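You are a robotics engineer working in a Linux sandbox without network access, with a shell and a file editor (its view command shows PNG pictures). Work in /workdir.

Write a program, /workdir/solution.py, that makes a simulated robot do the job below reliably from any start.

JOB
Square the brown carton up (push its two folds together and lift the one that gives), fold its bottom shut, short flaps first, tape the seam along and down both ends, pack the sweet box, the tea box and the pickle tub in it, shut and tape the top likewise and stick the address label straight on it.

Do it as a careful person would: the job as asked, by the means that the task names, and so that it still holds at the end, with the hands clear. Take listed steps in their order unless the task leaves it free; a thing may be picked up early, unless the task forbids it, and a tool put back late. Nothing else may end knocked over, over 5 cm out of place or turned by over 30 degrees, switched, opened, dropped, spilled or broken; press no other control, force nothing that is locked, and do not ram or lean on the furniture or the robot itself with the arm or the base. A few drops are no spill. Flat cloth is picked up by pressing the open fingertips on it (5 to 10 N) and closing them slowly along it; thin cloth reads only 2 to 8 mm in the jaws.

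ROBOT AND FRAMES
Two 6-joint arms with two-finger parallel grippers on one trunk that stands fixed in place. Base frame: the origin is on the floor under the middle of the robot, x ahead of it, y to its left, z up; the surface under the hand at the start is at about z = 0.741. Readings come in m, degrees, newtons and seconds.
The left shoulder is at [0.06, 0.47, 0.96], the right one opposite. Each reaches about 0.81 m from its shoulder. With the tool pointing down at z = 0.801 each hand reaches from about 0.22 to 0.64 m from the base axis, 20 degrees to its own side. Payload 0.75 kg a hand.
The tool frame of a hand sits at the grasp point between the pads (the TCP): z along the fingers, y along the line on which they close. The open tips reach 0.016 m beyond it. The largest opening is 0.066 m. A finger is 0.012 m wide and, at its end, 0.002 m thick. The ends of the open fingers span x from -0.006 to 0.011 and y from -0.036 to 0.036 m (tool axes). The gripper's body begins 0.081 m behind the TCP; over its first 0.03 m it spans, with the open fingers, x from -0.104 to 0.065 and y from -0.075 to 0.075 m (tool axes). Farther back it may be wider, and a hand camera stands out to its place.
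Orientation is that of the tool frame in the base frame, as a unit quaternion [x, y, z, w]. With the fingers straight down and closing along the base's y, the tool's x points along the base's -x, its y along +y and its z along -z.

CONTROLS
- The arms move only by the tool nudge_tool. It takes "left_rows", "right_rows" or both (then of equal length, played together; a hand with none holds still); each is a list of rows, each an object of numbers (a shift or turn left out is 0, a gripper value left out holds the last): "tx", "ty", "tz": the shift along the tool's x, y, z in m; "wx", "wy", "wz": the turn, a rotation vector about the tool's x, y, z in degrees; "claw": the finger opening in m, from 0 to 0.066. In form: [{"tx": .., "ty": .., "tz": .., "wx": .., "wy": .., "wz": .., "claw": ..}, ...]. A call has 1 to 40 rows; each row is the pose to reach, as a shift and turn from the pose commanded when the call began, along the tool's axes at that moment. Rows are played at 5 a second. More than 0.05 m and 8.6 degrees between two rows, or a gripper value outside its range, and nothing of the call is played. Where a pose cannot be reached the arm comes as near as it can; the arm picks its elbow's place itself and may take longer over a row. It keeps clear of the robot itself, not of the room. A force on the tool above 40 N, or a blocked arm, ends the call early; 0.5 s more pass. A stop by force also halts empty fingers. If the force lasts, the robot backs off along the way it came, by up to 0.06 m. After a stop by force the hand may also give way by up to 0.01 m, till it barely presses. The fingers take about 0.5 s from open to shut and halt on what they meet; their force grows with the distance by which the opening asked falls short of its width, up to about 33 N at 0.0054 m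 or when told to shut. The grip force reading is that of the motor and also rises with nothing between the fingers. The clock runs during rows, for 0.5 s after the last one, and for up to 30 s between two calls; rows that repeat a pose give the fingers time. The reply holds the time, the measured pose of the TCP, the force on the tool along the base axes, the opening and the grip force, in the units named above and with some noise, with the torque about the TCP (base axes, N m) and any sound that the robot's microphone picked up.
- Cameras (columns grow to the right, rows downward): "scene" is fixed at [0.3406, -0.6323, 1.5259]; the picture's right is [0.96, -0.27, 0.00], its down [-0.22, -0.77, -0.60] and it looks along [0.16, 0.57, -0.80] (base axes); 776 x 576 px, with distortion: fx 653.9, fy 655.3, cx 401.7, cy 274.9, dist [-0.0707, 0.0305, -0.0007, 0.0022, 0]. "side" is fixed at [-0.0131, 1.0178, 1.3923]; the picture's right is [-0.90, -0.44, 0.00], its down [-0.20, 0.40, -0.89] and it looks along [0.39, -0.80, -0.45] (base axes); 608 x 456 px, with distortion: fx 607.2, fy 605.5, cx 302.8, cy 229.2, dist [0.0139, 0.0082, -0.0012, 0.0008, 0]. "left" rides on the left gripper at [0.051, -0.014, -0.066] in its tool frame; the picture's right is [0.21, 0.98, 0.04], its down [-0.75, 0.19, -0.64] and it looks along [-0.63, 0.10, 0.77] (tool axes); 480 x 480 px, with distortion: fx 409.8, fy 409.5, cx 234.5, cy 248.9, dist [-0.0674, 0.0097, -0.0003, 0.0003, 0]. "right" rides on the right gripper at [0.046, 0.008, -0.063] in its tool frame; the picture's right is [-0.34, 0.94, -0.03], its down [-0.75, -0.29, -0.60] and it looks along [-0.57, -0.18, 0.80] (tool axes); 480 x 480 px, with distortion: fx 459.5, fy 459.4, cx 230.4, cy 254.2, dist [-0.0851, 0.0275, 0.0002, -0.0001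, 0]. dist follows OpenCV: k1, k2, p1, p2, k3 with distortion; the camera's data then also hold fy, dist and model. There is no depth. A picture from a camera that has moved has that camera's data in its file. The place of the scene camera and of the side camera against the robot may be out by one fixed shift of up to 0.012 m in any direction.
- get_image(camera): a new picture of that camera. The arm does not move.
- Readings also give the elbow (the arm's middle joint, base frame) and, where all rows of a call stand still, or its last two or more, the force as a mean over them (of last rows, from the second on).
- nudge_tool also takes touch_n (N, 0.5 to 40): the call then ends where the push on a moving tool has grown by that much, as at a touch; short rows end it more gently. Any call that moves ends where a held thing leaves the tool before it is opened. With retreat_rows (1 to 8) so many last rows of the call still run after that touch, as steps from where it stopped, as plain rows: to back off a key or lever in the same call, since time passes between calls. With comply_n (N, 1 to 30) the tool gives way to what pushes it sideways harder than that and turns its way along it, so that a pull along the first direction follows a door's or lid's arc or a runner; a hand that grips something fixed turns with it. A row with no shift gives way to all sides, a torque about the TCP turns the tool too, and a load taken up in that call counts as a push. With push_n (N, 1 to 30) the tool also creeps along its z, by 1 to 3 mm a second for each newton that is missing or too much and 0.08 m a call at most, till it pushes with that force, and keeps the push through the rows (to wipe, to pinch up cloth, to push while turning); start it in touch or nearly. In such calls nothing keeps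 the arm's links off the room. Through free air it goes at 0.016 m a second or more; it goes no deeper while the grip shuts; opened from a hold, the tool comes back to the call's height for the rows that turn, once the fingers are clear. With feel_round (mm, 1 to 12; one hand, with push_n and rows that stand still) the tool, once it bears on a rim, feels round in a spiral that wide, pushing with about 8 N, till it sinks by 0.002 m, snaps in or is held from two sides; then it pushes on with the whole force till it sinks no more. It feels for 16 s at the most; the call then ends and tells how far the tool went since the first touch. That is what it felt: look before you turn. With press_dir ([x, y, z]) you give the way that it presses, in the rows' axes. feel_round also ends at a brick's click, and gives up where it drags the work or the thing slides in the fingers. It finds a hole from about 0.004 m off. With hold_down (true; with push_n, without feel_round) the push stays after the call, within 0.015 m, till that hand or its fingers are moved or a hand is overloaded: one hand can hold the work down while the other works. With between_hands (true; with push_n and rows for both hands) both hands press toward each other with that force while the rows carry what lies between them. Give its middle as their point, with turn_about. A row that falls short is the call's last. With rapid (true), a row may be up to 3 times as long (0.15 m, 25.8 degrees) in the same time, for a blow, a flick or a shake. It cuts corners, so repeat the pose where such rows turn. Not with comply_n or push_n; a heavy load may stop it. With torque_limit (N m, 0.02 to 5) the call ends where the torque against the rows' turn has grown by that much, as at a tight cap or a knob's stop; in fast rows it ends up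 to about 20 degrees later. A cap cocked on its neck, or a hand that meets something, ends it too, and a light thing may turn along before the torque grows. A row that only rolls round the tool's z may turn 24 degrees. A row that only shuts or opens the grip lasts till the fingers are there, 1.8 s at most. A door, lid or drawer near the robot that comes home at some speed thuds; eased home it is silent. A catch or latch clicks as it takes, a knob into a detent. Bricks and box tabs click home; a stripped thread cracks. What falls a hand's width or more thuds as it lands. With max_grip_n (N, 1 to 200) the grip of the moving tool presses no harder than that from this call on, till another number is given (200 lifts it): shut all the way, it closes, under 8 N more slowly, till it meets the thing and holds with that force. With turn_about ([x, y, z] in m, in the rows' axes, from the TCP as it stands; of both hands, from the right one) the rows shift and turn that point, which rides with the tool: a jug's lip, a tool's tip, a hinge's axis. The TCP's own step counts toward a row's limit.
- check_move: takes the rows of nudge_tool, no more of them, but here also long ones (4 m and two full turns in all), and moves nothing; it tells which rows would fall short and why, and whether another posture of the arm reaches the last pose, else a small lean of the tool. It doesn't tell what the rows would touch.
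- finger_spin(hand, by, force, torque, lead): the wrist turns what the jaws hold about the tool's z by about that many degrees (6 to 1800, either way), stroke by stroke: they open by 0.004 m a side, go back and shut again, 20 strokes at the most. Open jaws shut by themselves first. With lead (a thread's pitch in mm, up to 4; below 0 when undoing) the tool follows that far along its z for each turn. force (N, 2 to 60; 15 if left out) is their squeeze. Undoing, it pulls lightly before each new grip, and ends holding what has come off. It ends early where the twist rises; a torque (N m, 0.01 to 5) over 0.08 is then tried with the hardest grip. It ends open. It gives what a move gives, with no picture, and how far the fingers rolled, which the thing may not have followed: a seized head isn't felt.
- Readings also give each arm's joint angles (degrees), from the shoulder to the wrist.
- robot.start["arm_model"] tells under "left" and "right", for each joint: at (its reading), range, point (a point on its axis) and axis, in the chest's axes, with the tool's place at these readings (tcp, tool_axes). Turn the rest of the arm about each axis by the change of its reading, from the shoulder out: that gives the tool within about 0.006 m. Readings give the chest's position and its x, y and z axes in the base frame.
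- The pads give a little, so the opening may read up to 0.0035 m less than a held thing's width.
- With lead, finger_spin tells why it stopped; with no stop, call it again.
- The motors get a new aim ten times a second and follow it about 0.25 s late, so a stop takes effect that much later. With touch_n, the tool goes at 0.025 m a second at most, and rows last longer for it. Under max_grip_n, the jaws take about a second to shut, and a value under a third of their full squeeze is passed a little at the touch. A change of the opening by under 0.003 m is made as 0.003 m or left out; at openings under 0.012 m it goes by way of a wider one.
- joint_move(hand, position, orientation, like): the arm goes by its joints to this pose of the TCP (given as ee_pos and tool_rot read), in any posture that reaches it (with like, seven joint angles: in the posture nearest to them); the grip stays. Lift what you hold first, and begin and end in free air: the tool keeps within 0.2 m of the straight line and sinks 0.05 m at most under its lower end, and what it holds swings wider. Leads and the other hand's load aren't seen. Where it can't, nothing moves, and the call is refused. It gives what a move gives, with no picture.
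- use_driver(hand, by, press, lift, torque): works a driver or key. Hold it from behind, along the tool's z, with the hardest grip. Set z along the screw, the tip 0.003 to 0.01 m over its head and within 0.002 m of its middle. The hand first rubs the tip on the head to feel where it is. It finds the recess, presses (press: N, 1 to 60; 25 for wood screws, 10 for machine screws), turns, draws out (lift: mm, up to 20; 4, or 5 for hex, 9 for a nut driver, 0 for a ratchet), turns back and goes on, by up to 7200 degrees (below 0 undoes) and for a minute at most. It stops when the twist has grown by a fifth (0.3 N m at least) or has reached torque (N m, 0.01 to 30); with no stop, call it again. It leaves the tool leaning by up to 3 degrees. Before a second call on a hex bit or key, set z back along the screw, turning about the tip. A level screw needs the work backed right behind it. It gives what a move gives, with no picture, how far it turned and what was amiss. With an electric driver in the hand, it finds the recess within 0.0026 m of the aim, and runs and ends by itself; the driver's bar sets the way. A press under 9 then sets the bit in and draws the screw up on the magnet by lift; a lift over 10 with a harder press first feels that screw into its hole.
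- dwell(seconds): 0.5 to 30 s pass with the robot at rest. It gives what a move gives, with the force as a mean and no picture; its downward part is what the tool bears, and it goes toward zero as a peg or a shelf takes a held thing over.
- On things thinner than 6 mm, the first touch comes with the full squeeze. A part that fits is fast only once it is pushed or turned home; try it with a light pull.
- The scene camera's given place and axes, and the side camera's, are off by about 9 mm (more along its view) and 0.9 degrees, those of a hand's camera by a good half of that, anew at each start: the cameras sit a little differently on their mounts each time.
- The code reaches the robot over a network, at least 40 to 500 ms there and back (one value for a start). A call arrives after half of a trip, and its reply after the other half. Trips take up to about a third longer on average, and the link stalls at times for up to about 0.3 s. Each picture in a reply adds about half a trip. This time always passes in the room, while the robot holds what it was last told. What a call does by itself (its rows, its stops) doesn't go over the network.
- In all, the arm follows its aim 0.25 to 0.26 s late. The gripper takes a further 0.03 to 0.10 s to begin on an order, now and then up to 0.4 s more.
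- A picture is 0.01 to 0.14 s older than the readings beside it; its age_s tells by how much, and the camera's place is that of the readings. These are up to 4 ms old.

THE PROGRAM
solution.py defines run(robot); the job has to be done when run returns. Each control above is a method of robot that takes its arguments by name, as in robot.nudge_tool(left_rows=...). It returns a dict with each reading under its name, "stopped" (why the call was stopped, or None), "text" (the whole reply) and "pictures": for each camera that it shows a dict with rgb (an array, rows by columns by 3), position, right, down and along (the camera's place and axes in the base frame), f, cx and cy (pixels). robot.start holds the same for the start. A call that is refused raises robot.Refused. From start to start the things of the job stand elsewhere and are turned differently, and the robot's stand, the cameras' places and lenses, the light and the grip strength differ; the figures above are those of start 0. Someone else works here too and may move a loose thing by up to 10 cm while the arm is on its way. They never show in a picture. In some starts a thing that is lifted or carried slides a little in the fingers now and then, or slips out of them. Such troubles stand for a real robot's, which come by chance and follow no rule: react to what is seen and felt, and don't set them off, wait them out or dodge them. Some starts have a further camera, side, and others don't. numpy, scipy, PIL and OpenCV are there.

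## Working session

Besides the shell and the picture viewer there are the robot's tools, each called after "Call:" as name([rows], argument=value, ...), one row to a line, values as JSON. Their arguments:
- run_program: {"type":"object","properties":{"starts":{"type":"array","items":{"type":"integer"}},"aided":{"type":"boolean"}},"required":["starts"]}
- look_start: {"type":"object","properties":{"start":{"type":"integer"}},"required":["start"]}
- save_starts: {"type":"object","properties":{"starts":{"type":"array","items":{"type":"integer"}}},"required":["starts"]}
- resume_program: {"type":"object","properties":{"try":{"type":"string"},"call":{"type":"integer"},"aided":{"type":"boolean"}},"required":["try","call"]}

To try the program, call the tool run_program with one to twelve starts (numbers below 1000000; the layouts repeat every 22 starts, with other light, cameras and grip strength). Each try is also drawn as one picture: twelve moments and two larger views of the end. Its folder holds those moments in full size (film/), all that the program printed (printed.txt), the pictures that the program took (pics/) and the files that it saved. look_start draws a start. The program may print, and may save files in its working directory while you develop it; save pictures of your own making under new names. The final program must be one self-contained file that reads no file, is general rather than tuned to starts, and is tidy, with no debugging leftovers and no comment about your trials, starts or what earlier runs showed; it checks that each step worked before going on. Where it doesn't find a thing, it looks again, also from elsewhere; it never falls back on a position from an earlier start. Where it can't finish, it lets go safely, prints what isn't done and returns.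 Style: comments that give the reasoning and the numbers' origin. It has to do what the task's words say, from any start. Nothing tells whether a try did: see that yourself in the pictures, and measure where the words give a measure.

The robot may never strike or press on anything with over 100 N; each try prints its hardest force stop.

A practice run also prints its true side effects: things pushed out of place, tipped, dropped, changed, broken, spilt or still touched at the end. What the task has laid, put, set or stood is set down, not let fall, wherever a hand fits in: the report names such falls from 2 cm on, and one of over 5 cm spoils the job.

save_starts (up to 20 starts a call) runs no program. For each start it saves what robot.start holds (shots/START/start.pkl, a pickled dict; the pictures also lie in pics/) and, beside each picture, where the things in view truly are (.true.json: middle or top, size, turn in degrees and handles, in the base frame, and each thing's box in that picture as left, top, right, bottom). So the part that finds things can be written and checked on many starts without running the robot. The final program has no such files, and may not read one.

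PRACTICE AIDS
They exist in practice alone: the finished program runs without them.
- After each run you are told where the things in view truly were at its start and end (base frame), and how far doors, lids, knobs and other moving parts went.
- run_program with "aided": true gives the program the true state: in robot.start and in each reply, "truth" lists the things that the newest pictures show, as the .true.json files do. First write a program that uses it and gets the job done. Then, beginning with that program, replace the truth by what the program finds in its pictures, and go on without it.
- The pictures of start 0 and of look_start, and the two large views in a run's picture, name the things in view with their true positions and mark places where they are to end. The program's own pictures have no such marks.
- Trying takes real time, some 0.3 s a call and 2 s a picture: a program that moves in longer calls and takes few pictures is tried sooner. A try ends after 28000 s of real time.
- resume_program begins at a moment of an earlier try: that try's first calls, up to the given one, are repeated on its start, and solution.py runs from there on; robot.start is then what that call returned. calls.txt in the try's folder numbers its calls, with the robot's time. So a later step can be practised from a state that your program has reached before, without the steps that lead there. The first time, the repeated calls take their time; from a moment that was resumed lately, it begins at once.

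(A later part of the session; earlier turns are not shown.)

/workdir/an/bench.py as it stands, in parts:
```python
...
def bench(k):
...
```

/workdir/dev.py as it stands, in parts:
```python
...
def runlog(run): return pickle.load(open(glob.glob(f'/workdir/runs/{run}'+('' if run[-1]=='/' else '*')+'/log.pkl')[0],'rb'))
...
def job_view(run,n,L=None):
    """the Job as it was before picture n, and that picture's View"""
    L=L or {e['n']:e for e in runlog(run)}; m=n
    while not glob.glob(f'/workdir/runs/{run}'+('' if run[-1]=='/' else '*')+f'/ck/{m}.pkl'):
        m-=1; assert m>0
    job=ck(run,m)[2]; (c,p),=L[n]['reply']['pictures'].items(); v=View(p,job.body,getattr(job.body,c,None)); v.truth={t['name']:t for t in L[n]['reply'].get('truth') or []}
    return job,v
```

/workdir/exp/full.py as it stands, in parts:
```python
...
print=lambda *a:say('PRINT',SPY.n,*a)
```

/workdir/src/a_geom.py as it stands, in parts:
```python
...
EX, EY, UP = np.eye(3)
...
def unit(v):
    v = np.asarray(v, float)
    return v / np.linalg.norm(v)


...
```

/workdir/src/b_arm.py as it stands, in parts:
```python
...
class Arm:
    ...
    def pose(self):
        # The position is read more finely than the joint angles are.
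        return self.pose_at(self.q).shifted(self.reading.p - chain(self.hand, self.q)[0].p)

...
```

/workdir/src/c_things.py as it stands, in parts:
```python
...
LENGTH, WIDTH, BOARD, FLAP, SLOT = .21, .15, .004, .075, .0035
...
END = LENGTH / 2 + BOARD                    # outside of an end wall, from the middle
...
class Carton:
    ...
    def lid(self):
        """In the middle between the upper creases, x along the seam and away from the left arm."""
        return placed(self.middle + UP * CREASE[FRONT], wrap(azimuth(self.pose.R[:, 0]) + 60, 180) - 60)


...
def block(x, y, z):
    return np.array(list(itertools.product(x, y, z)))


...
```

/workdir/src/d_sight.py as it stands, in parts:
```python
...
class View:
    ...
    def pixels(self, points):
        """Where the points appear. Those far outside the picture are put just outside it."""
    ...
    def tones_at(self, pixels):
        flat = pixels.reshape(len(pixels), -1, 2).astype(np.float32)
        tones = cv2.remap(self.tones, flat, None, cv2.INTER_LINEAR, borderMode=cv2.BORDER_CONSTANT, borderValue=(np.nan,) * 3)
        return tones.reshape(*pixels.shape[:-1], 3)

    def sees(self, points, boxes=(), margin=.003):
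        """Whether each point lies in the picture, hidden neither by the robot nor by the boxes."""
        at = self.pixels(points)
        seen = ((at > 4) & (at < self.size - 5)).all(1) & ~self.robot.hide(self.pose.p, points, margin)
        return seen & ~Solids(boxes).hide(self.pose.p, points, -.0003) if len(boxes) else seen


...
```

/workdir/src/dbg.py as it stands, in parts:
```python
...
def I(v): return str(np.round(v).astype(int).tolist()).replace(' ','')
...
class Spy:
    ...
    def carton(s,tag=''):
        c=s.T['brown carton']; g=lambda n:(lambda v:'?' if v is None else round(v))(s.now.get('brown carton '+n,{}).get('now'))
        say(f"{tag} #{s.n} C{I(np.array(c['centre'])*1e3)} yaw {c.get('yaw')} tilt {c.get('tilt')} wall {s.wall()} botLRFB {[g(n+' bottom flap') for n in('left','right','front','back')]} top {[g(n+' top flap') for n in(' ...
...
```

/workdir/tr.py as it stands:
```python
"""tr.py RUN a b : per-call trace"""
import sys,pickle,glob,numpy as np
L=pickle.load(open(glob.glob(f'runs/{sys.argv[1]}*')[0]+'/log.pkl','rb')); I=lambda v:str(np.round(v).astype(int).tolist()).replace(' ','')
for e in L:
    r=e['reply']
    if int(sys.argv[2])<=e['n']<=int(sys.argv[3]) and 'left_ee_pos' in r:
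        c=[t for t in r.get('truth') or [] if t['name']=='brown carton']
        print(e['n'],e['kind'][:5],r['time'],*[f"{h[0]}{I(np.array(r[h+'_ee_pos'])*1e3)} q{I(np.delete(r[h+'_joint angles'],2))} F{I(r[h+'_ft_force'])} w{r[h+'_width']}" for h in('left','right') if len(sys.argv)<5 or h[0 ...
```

View /workdir/v/m.png

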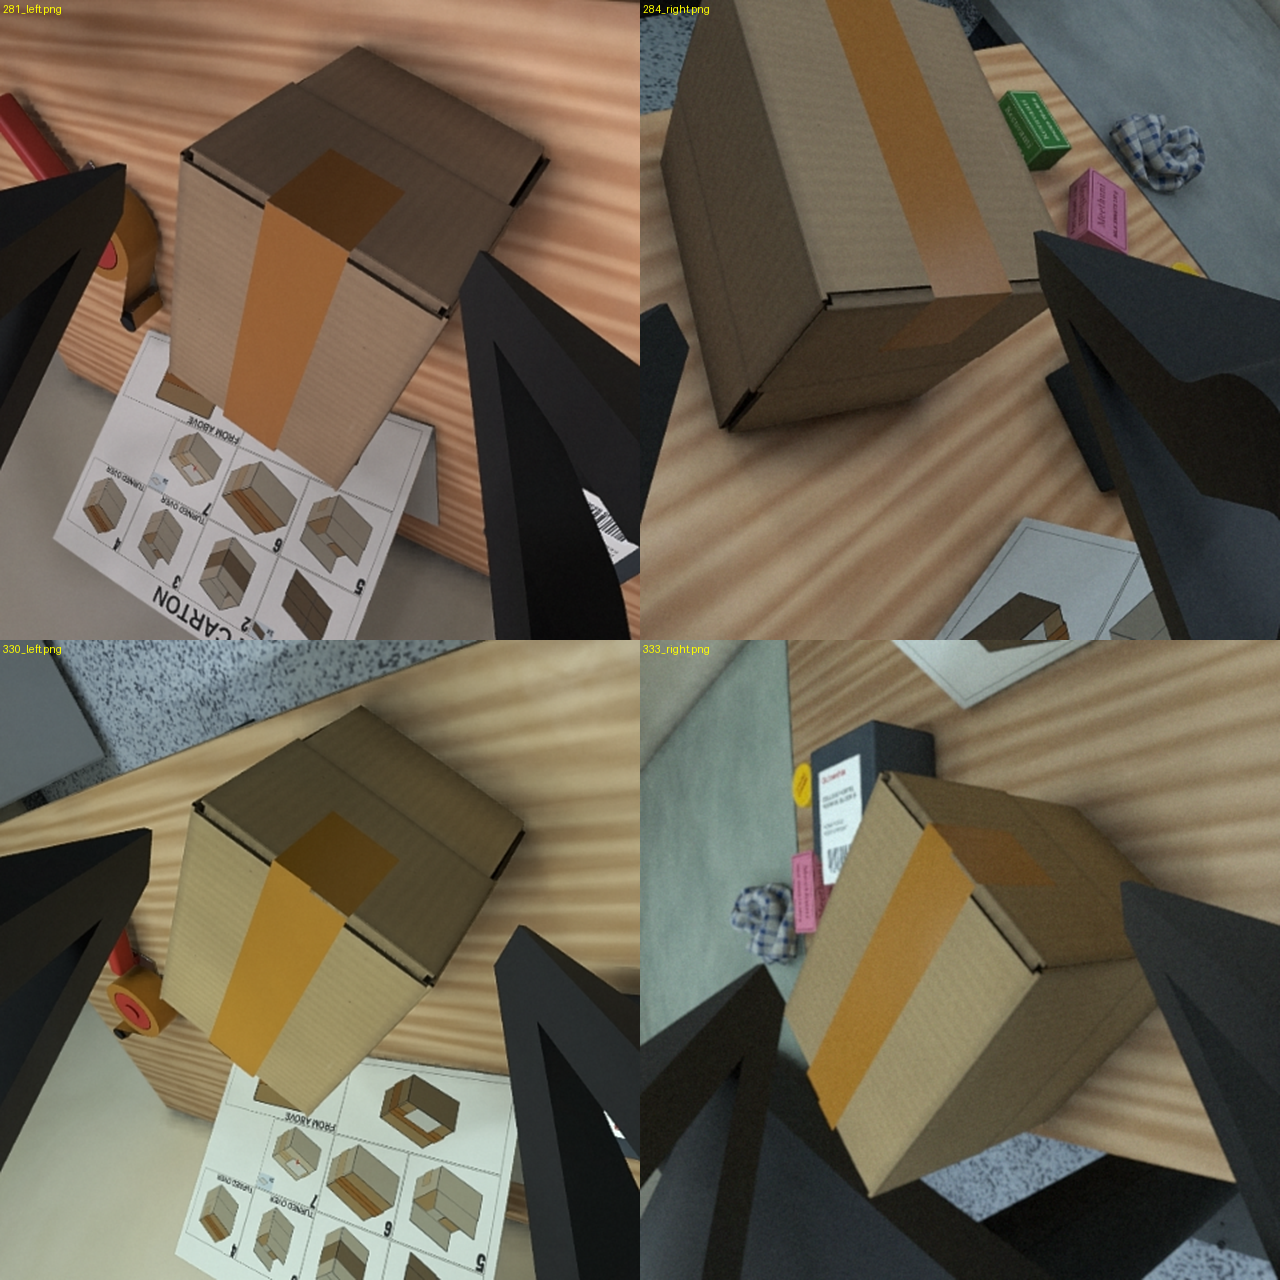

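```bash
cd /workdir && sed -n 10,80p src/d_sight.py; sed -n 224,260p src/d_sight.py; sed -n 69,184p src/e_find.py; cat > an/tape.py <<'E'
from dev import *
for run,ns in (('067_start3/',(281,284,285)),('067_start16/',(330,333,334))):
  L={e['n']:e for e in runlog(run)}
  for n in ns:
    job,view=job_view(run,n,L); lid=job.bench.carton.lid
    faces = [(UP, block(np.linspace(-.09, .09, 7), (0,), (BOARD / 2 + .001,)))]+[(end * EX, block((end * (END + .001),), (0,), (-.013, -.02, -.027, -.034,-.07,-.08,-.09))) for end in (-1, 1)]
    for normal,spots in faces:
        rows=[lid @ (spots + EY * y) for y in (0, -.05, .05)]
        if unit(view.pose.p - rows[0].mean(0)) @ lid.R @ normal > .2:
            on,*b=(np.where(view.sees(r)[:,None],view.tones_at(view.pixels(r)),np.nan) for r in rows); d=on-np.nanmean(b,0)
            if not np.isnan(d).all(): print(n,normal,*[I(np.nan_to_num(x,nan=-9)*100).replace('-900','_') for x in d.T])
E
./py an/tape.py 2>/dev/null
```

```text
    """A picture, with the camera that took it. The camera's true pose follows the calibration as that improves."""

    def __init__(self, picture, body, arm=None):
        self.rgb, self.body, self.arm = picture['rgb'], body, arm
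        self.told, self.q = told_pose(picture), arm and arm.q
        self.focal = np.array([picture['f'], picture.get('fy', picture['f'])])
        self.centre, self.dist = np.array([picture['cx'], picture['cy']]), picture.get('dist', np.zeros(5))
        self.size = np.array(self.rgb.shape[1::-1])
        # Logarithms: brightness, red against green, green against blue. Shade changes only the first.
        r, g, b = cv2.split(np.log(cv2.GaussianBlur(self.rgb.astype(np.float32), (0, 0), .6) + 6))
        self.tones = np.dstack([(r + g + b) / 3, r - g, g - b])
        # Of its own arm, a hand's camera sees the fingers and what they carry.
        self.robot = Solids(TRUNK + [b for a in body.arms for b in a.boxes()[len(BODY) * (a is arm):]])
        self.place()

    def place(self):
        errors = self.arm.errors[12:] if self.arm else self.body.scene_errors
        self.pose = self.told @ Pose(errors[:3], from_vec(errors[3:]))
        if self.arm:
            self.pose = self.arm.pose_at(self.q) @ chain(self.arm.hand, self.q)[0].inv() @ self.pose

    def pixels(self, points):
        """Where the points appear. Those far outside the picture are put just outside it."""
        local = (points - self.pose.p) @ self.pose.R
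        x, y = (np.clip(local[..., k] / np.maximum(local[..., 2], 1e-4), -1, 1) for k in (0, 1))
        k1, k2, p1, p2, _ = self.dist
        r = x * x + y * y
        scale = 1 + r * (k1 + r * k2) + 2 * (p1 * y + p2 * x)
        return np.stack([x * scale + p2 * r, y * scale + p1 * r], -1) * self.focal + self.centre

    def ground(self, pixels, height):
        """The points at that height which appear at the pixels."""
        flat = cv2.undistortPoints(((pixels - self.centre) / self.focal).reshape(-1, 1, 2), np.eye(3), np.array(self.dist))
        rays = np.column_stack([flat[:, 0], np.ones(len(flat))]) @ self.pose.R.T
        return self.pose.p + rays * ((height - self.pose.p[2]) / np.minimum(rays[:, 2:], -.05))

    def tones_at(self, pixels):
        flat = pixels.reshape(len(pixels), -1, 2).astype(np.float32)
        tones = cv2.remap(self.tones, flat, None, cv2.INTER_LINEAR, borderMode=cv2.BORDER_CONSTANT, borderValue=(np.nan,) * 3)
        return tones.reshape(*pixels.shape[:-1], 3)

    def sees(self, points, boxes=(), margin=.003):
        """Whether each point lies in the picture, hidden neither by the robot nor by the boxes."""
        at = self.pixels(points)
        seen = ((at > 4) & (at < self.size - 5)).all(1) & ~self.robot.hide(self.pose.p, points, margin)
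        return seen & ~Solids(boxes).hide(self.pose.p, points, -.0003) if len(boxes) else seen


def warm(tones):
    """Card, tape and wood, as against the robot, the floor and paper."""
    return (tones[..., 1] + tones[..., 2] > .18) & (tones[..., 1] > -.15) & (tones[..., 2] > .02)


def pale(tones):
    return (np.abs(tones[..., 1:]).max(-1) < .22) & (tones[..., 0] > 4.4)


@lru_cache(maxsize=None)
def rim(half_x, half_y):
    """A rectangle's edges in pieces of about 2 cm, each as its start, its end and a point 1 mm inside."""
    corners = np.array([(1, 1, 0), (-1, 1, 0), (-1, -1, 0), (1, -1, 0)]) * [half_x, half_y, 0]
    pieces = []
    for a, b in zip(corners, np.roll(corners, -1, 0)):
        n = max(1, round(norm(b - a) / .022))
        pieces += [a + np.outer(k + np.array([.1, .9, .5]), b - a) / n + np.outer([0, 0, .001], np.cross(UP, unit(b - a)))
                   for k in range(n)]
    return np.array(pieces)


class Edges:
    """The pieces of edge that a view should show of some plates, and how much each shift of a
    """Takes pictures, and picks out colours in them."""

    def __init__(self, body):
        self.body = body
        self.casts = {}         # each camera's colour cast
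        self.wood = 0.          # the yellowest that the table gets
        self.mounts = {arm: arm.reading.inv() @ told_pose(body.reply['pictures'][arm.hand]) for arm in body.arms}

    def picture(self, arm=None):
        name = arm.hand if arm else 'scene'
        if arm:
            # A picture is older than its readings, so the arm has to have stood still for a moment.
            self.body.wait(.5)
        return View(self.body.robot.get_image(camera=name)['pictures'][name], self.body, arm)

    def overview(self):
        """A list with a picture by the scene camera, if that could be calibrated."""
        return [self.picture()] if None in self.casts else []

    def look(self, arm, target, distance, swerve=0., dip=60., roll=None):
        """A picture of `target` by the hand's camera, as nearly as the arm can from the given side.

        swerve: how far the view's heading departs from that of the arm; roll: 180 has the camera under the hand.
        """
        body, side, options = self.body, SIDE[arm.hand], []
        rolls = [(abs(d) * 5e-5, roll + d) for d in (0, -20, 20)] if roll is not None else [(0, r) for r in range(45, 360, 45)]
        for turn, lower, (cost, r) in itertools.product((0, -15, 15, -30, 30), (0, 8, 16, 24, 32, -8), rolls):
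            along = heading(azimuth(target - shoulder(arm.hand)) + side * (swerve + turn))
            along = along * cosd(dip - lower) - UP * sind(dip - lower)
            # The fingers fill the picture's lower corners, so the target is put above its middle.
            R = axes_zx(along, np.cross(along, UP)) @ rot(UP, side * r) @ rot(EX, -6)
            options.append((cost + abs(turn) * 1e-4 + abs(lower) * 1.5e-4, [Pose(target - along * distance, R) @ self.mounts[arm].inv()]))
        body.begin(Move(arm.hand, OPEN, options, load=arm.load, least=.015))
        arm.idle = True
        return self.picture(arm)

    def learn_colours(self, views, card, wood):
    """What is known of the table and of the things on it."""

    def __init__(self, body):
        self.body, self.sight, self.height = body, Sight(body), TABLE
        # The usual sizes; the true ones are measured.
        self.goods = [Packet('sweet box', 'pink', (.1, .055, .036)), Packet('tea box', 'green', (.081, .05, .04)),
                      Tub('pickle tub', 'yellow', (.056, .056, .043))]
        self.label = Label('address label', 'white', (.114, .076, .075))
        self.gun = Gun('tape gun', 'red', (.07, .06, .055))

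    def enter(self, thing, pose):
        thing.pose = pose
        self.body.things[thing.name] = thing.boxes()

    def enter_carton(self, carton):
        self.carton = carton
        self.body.things['carton'] = carton.boxes()
        return carton

    def patches(self, thing, views):
        """(view, outline, middle, area) of the patches that may belong to the thing."""
        top = self.height + thing.size[2]
        taken = self.body.solids(without=[name for name in self.body.things if name == thing.name or name not in ('leaflet', 'counter', 'tape gun')])
        return [(view, *patch) for view in views for patch in self.sight.patches(view, thing.colour, top)
                if .15 < patch[2] / thing.area < 4.5 and taken.distance(np.array([[*patch[1], top]]))[0] > .005]

    def fit(self, thing, patches, guess, doubt):
        """The pose near the guess (x, y, yaw) that explains the patches there, on how many whole outlines it rests, and a score."""
        def corners(x):
            return placed((x[0], x[1], self.height), x[2]) @ thing.corners(x[3:])

        radius = np.linalg.norm(thing.corners(thing.size)[:, :2], axis=1).max() + .01
        near = [patch for patch in patches if norm(patch[2] - guess[:2]) < radius]
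        sightings = [(view, np.concatenate([patch[1] for patch in group])) for view, group in itertools.groupby(near, lambda patch: patch[0])]
        blinds = [b for name, boxes in self.body.things.items() if name not in (thing.name, 'table', 'counter') for b in boxes]
        while sightings:
            x, misses, seen = fit_outline(sightings, corners, thing.faint, [*guess, *thing.size], [*doubt, *[thing.size_doubt] * 3], blinds)
            if misses.max() < thing.roughness:
                return placed((x[0], x[1], self.height), x[2]), seen.sum(), seen @ (thing.roughness - misses + .0005)
            del sightings[misses.argmax()]
        return None, 0., 0.

    def spot(self, thing, views):
        """Find the thing anywhere in the views and note its place; False if they do not show it well."""
        patches = self.patches(thing, views)

        def support(middle):
            return sum(max([min(area / thing.area, 1) for v, _, m, area in patches if v is view and norm(m - middle) < .04] + [0])
                       for view in views)

        fits, tried = [], []
        for middle in sorted((patch[2] for patch in patches), key=support, reverse=True):
            if len(tried) < 4 and all(norm(middle - m) > .04 for m in tried):
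                tried.append(middle)
                fits += [self.fit(thing, patches, [*middle, yaw], (.1, .1, 200)) for yaw in np.arange(-60, min(thing.period - 60, 90), 60)]
        fits = [(score, pose) for pose, seen, score in fits if seen > .7]
        if fits:
            pose = max(fits, key=lambda fit: fit[0])[1]
            self.enter(thing, placed(pose.p, wrap(azimuth(pose.R[:, 0]), thing.period)))
        return bool(fits)

    def confirm(self, thing, view):
        """Whether a close view shows the thing about where it is thought to be. Its place is refined by that."""
        pose, seen, _ = self.fit(thing, self.patches(thing, [view]), [*thing.pose.p[:2], azimuth(thing.pose.R[:, 0])], (.01, .01, 5))
        if seen > .05:
            self.enter(thing, pose)
        return thing.pose is pose

    def seek(self, thing, arm, views=()):
        """Look for the thing where it was last, then from higher up and all over the table."""
        if views and self.spot(thing, views):
            return
        views = []
        looks = [(arm, thing.pose @ thing.middle, *way) for way in ((.33, 0, 65), (.42, 25, 55))] if thing.pose else []
        for hand in (arm, self.body.other(arm)):
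            looks += [(hand, np.array([x, y * SIDE[hand.hand], self.height]), .45, swerve, 60)
                      for x, y, swerve in ((.42, .2, -20), (.55, .1, 20), (.35, .05, 0), (.5, .4, 0), (.4, .6, 0))]
        for look in looks:
            with suppress(NoRoom):
                views = [self.sight.look(*look), *views[:1]]
                if self.spot(thing, views + self.sight.overview()):
                    return
        raise Failed(f'the {thing.name} is nowhere to be seen')

    def track(self, views, shift=.015, corners=None, flaps=None):
        """Fit the carton's place to the views; also its corner and some flaps, each within the given (least, most) angles."""
        last, flaps = self.carton, flaps or {}
        unsure = [4 + list(last.flaps).index(key) for key in flaps]
        sure = [k for k in range(12) if k not in unsure]

        def carton_at(x):
            carton = last.at(last.pose, x[3])
            carton.pose = carton.pose.shifted(level(last.middle - carton.middle)).turned(UP, x[2], last.middle).shifted([x[0], x[1], x[4]])
            carton.flaps.update(zip(flaps, x[5:]))
            return carton

        def shape(x):
            return carton_at(x).boxes()

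        def best(seeds, spans, count, only):
            return max((search(views, shape, x, spans, count, only=only) for x in seeds), key=lambda found: found[1])[0]

        low, high = corners or (last.corner, last.corner)
        x = np.array([0, 0, 0, (low + high) / 2, 0, *(np.mean(angles) for angles in flaps.values())])
        spans = np.array([.016, .016, 7, min(8, (high - low) / 2), 0] + [0] * len(flaps))
        n = int(np.ceil(shift / .016))
        x = best(around(x, spans, [n, n, min(n, 3), int((high - low) / 16.1) + 1] + [1] * (len(x) - 4)), spans, 7, sure)
        x = best([x], .35 * spans, 7, sure)
        for k, (low, high) in enumerate(flaps.values()):
            swing = 10. * np.eye(len(x))[5 + k]
            x = best([x + swing * step for step in np.linspace(low - high, high - low, int((high - low) / 16) + 2) / 20], swing, 11, [unsure[k]])
        x, share, _ = polish(views, shape, x, [*spans[:4], .002] + [10] * len(flaps), reaches=(5, 3, 2))
        x[5:] = [np.clip(angle, *bounds) for angle, bounds in zip(x[5:], flaps.values())]
        self.share = share
        return self.enter_carton(carton_at(x)) if share > .33 else None

281 [0. 0. 1.] [-22,-21,-19,-20,-20,-19,-16] [22,21,21,21,20,21,20] [34,34,33,32,30,26,25]
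281 [-1. -0. -0.] [-31,-30,-26,-24,-1,0,0] [22,22,21,21,-1,1,0] [43,43,43,41,1,-1,0]
284 [0. 0. 1.] [_,-31,-24,-25,-23,-24,-4] [_,26,23,26,23,23,12] [_,45,42,36,36,25,7]
284 [1. 0. 0.] [9,10,14,13,8,6,7] [10,11,9,10,-3,-1,-3] [5,5,7,9,-3,1,-2]
285 [0. 0. 1.] [-42,33,_,_,_,_,_] [-1,-1,_,_,_,_,_] [-5,-6,_,_,_,_,_]
330 [0. 0. 1.] [-25,-29,-28,-30,-31,-29,-27] [20,20,20,19,19,19,19] [57,58,60,61,60,58,56]
330 [-1. -0. -0.] [-21,-21,-22,-21,2,2,4] [19,19,19,20,0,0,0] [50,51,53,52,1,0,-1]
333 [0. 0. 1.] [-34,-32,-27,-24,-22,-28,-24] [22,21,22,20,19,21,21] [61,60,55,46,43,45,46]
333 [1. 0. 0.] [1,-2,-3,-2,-2,-2,-3] [13,14,12,12,-1,-1,1] [13,19,21,21,4,3,2]
```

```bash
cd /workdir && cat an/tr.py | head -30; sed -n 78,222p src/d_sight.py; ./py an/tr.py 067_start16/ 374
```

```text
"""./py an/tr.py RUN N.. : tracker calls, fitted (red) and true (green)"""
from dev import *
def load(run,n):
    ns,V,last,args,t,G,c=unp(glob.glob(f'/workdir/runs/{run}*/tr/{n}.pkl')[0]); views=[]
    for rgb,told,q,hand,focal,centre,dist,pose,robot in V:
        v=View.__new__(View); v.rgb,v.told,v.q,v.focal,v.centre,v.dist,v.pose,v.robot=rgb,told,q,focal,centre,dist,pose,robot; v.arm=hand; v.size=np.array(rgb.shape[1::-1])
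        r,g,b=cv2.split(np.log(cv2.GaussianBlur(rgb.astype(np.float32),(0,0),.6)+6)); v.tones=np.dstack([(r+g+b)/3,r-g,g-b]); views.append(v)
    if t: t=t.at(G.inv()@t.pose); t.flaps={k:0 if np.isnan(a) else a for k,a in t.flaps.items()}
    return views,last,args,t,c
def draw(v,cs,crop=True):
    im=cv2.resize(v.rgb,None,fx=2,fy=2); P=[]
    for c,col in cs:
        if c is None: continue
        B=c.boxes()
        for b in B:
            pts=np.concatenate([b.pose@(np.linspace(p,q,25)*b.half) for p,q in(((-1,-1,-1),(1,-1,-1)),((1,-1,-1),(1,1,-1)),((1,1,-1),(-1,1,-1)),((-1,1,-1),(-1,-1,-1)))]); P.append(v.pixels(pts)*2)
            if col:
                for x,y in v.pixels(pts[v.sees(pts,B)])*2+.5: cv2.circle(im,(int(x),int(y)),1,col,-1)
    P=np.concatenate(P); lo=np.maximum(P.min(0)-40,0).astype(int); hi=(P.max(0)+40).astype(int)
    return im[lo[1]:hi[1],lo[0]:hi[0]] if crop else im
if __name__=='__main__':
    ims=[]
    for n in sys.argv[2:]:
        views,last,args,t,c=load(sys.argv[1],n); ims+=[draw(v,[(t,(0,255,0)),(c or last,(255,0,0))]) for v in views]
    mont(ims,min(len(ims),4) if len(ims)!=6 else 3,420)

class Edges:
    """The pieces of edge that a view should show of some plates, and how much each shift of a
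    piece across itself, by up to `reach` pixels, looks like the end of an even face."""

    def __init__(self, view, plates, reach, looks=warm, only=None):
        self.view, self.reach = view, reach
        local, index = [np.zeros((0, 3, 3))], []
        for k in range(len(plates)) if only is None else only:
            facing = unit(view.pose.p - plates[k].pose.p) @ plates[k].pose.R[:, 2]
            if abs(facing) > .12:
                local.append(rim(*plates[k].half[:2].round(4)) + UP * np.sign(facing) * plates[k].half[2])
                index += [k] * len(local[-1])
        self.local, self.index = np.concatenate(local), np.array(index, int)
        if index:
            start, end, inside = self.points(plates).transpose(1, 0, 2)
            # Where the face runs on into the next plate, as over an unbent crease, there is no edge to see.
            seen = view.sees(inside, plates) & (np.abs(Solids(plates).distance(2.5 * (start + end) - 4 * inside)) > .0005)
            self.local, self.index = self.local[seen], self.index[seen]
        start, end, inside = view.pixels(self.points(plates)).transpose(1, 0, 2)
        self.middle, normal = (start + end) / 2, (end - start)[:, ::-1] * [1, -1]
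        normal *= np.sign(((self.middle - inside) * normal).sum(1, keepdims=True))
        self.normal = normal / (np.linalg.norm(normal, axis=1, keepdims=True) + 1e-9)
        self.evidence = np.zeros((0, 2 * reach + 1), np.float32)
        if len(start):
            along = start[:, None] + np.linspace(0, 1, 7)[:, None] * (end - start)[:, None]
            profile = view.tones_at(along[:, :, None] + np.arange(-reach - 7, reach + 2)[:, None] * self.normal[:, None, None]).mean(1)
            at = {k: profile[:, 7 + k:8 + k + 2 * reach] for k in range(-7, 2)}
            step, uneven = (np.linalg.norm(d * [1, 3, 2], axis=2)
                            for d in (at[1] - at[-1], (at[-2] + at[-3]) / 2 - (at[-5] + at[-6] + at[-7]) / 3))
            # Asking for an even inside passes over the wood's grain and the far side of the board's cut edge.
            self.evidence = np.nan_to_num(np.log1p(step / .03) * np.exp(-(uneven / (.06 + .2 * step)) ** 2)
                                          * looks(at[-3])).astype(np.float32)

    def points(self, plates):
        R, p = np.array([b.pose.R for b in plates]), np.array([b.pose.p for b in plates])
        return self.local @ R[self.index].transpose(0, 2, 1) + p[self.index, None]

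    def shifts(self, plates):
        return ((self.view.pixels(self.points(plates)[:, :2]).mean(1) - self.middle) * self.normal).sum(1)

    def match(self):
        """Each piece's best shift, to a fraction of a pixel, and a weight for it."""
        k = np.clip(self.evidence.argmax(1), 1, 2 * self.reach - 1)
        a, b, c = (self.evidence[np.arange(len(k)), k + d] for d in (-1, 0, 1))
        self.found = k - self.reach + np.clip(.5 * (a - c) / np.minimum(a - 2 * b + c, -1e-6), -.5, .5)
        self.weight = np.clip(b - GRAIN, 0, 1) * (b >= a) * (b >= c)
        return self

    def misses(self, plates):
        return (self.shifts(plates) - self.found) * self.weight

    def hits(self, plates):
        return (self.weight > .25) & (np.abs(self.shifts(plates) - self.found) < 1.3)

    def share(self, plates):
        return self.hits(plates).sum() / (len(self.found) + 8)


GRAIN = .6          # the evidence that a picture's grain gives by itself


def search(views, shape, x, spans, count, looks=warm, only=None):
    """The best of a grid of `count` values for each of shape's numbers, within `spans` of x, and its score."""
    x, spans = np.array(x, float), np.array(spans, float)
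    steps = np.diag(spans)[spans > 0]
    grid = np.array(list(itertools.product(np.linspace(-1, 1, count), repeat=len(steps))), np.float32)
    scores = -1e-3 * (grid ** 2).sum(1)
    for view in views:
        edges = Edges(view, shape(x), 1, looks, only)
        if len(edges.index):
            slopes = np.array([edges.shifts(shape(x + .1 * step)) * 10 for step in steps], np.float32)
            edges = Edges(view, shape(x), int(min(np.abs(slopes).sum(0).max(), 110)) + 1, looks, only)
            slack = int(np.median(np.linalg.norm(slopes, axis=0)) / (count - 1) + 1.5)
            evidence = np.maximum(cv2.dilate(edges.evidence, np.ones((1, 2 * slack + 1))), GRAIN) - GRAIN
            shifts = np.clip((grid @ slopes + edges.reach + .5).astype(int), 0, 2 * edges.reach)
            scores += np.minimum(evidence, 1.5)[np.arange(len(evidence)), shifts].sum(1)
    return x + grid[scores.argmax()] @ steps, float(scores.max())


def scan(views, shape, seeds, spans, looks=warm):
    """The best place among those within `spans` of any seed."""
    def best(places, spans, keep):
        return sorted((search(views, shape, x, spans, 9, looks) for x in places), key=lambda found: -found[1])[:keep]

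    return best([x for x, _ in best(seeds, spans, 8)], .35 * np.array(spans), 1)[0][0]


def around(x, spans, counts):
    """A grid of seeds about x, so spaced that their spans overlap a little."""
    return x + 1.8 * np.array(spans) * list(itertools.product(*(np.arange(n) - (n - 1) / 2 for n in counts)))


def polish(views, shape, x, spans, looks=warm, only=None, reaches=(7, 4, 2)):
    """Fit shape's numbers to the nearest edges. Gives them, the share of the pieces that were found, and the pieces."""
    x, spans = np.array(x, float), np.array(spans, float)
    steps = np.diag(spans)[spans > 0]
    for reach in reaches:
        plates = shape(x)
        edges = [Edges(view, plates, reach, looks, only).match() for view in views]

        def misses(change):
            moved = shape(x + change @ steps)
            return np.concatenate([e.misses(moved) for e in edges] + [change * 2])

        x = x + least_squares(misses, np.zeros(len(steps)), loss='cauchy', f_scale=reach / 3, max_nfev=8).x @ steps
    plates = shape(x)
    found = np.concatenate([e.hits(plates) for e in edges])
    return x, float(found.sum() / (len(found) + 8)), edges


BEARINGS = np.array([heading(a)[:2] for a in range(0, 360, 12)])


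def fit_outline(sightings, corners, faint, x, doubt, blinds):
    """Fit x so that corners(x) fill the convex outline of the pixels in each (view, pixels).

    The thing may be larger where its first `faint` corners lie, and where the picture's border, the robot or
    one of the boxes `blinds` may cut the outline. Gives x, and for each outline its usual miss (m) and its uncut share.
    """
    x, doubt, measures = np.array(x, float), np.array(doubt), []
    first = corners(x)
    for view, pixels in sightings:
        reach = pixels @ BEARINGS.T
        beyond = view.ground(pixels[reach.argmax(0)] + 3 * BEARINGS, first[:, 2].mean())
        measures.append((view, reach.max(0) + .5, view.sees(beyond, blinds), norm(first.mean(0) - view.pose.p) / view.focal[0]))

    def misses(change):
        points, parts = corners(x + change * doubt), []
        for view, reach, whole, _ in measures:
            over = view.pixels(points) @ BEARINGS.T - reach
            parts.append(np.minimum(over.max(0), 0) + whole * (.9 * np.maximum(over[faint:].max(0), 0) + .1 * np.maximum(over.max(0), 0)))
        return np.concatenate(parts + [3 * change])

    change = np.zeros(len(x))
    for scale in (10, 1.5):
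        change = least_squares(misses, change, bounds=(-3, 3), loss='cauchy' if scale < 2 else 'soft_l1', f_scale=scale, max_nfev=25).x
    whole = np.array([m[2] for m in measures])
    metres = np.abs(misses(change)[:-len(x)]).reshape(whole.shape) * [m[3:] for m in measures]
    return x + change * doubt, (np.minimum(metres, .006).sum(1) + .004) / ((metres > 0).sum(1) + 1), whole.mean(1)


CARD_TONE = np.array([0, .19, .27])         # the carton's colour against white paper

Traceback (most recent call last):
  File "/workdir/an/tr.py", line 24, in <module>
    views,last,args,t,c=load(sys.argv[1],n); ims+=[draw(v,[(t,(0,255,0)),(c or last,(255,0,0))]) for v in views]
                        ~~~~^^^^^^^^^^^^^^^
  File "/workdir/an/tr.py", line 4, in load
    ns,V,last,args,t,G,c=unp(glob.glob(f'/workdir/runs/{run}*/tr/{n}.pkl')[0]); views=[]
                             ~~~~~~~~~~~~~~~~~~~~~~~~~~~~~~~~~~~~~~~~~~~~~^^^
IndexError: list index out of range
```

View /workdir/v/a.png

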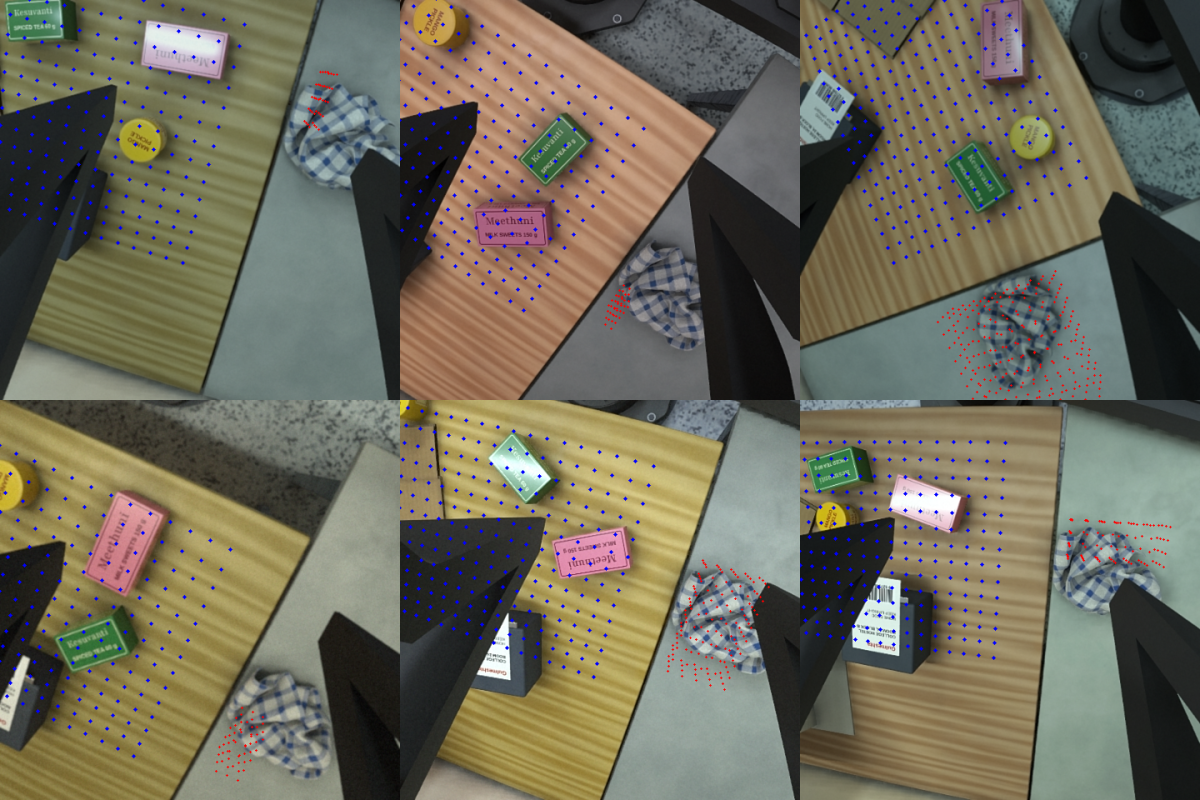

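```bash
cd /workdir && ./py an/tr.py 067_start16 374
```

```text
(no output)
```

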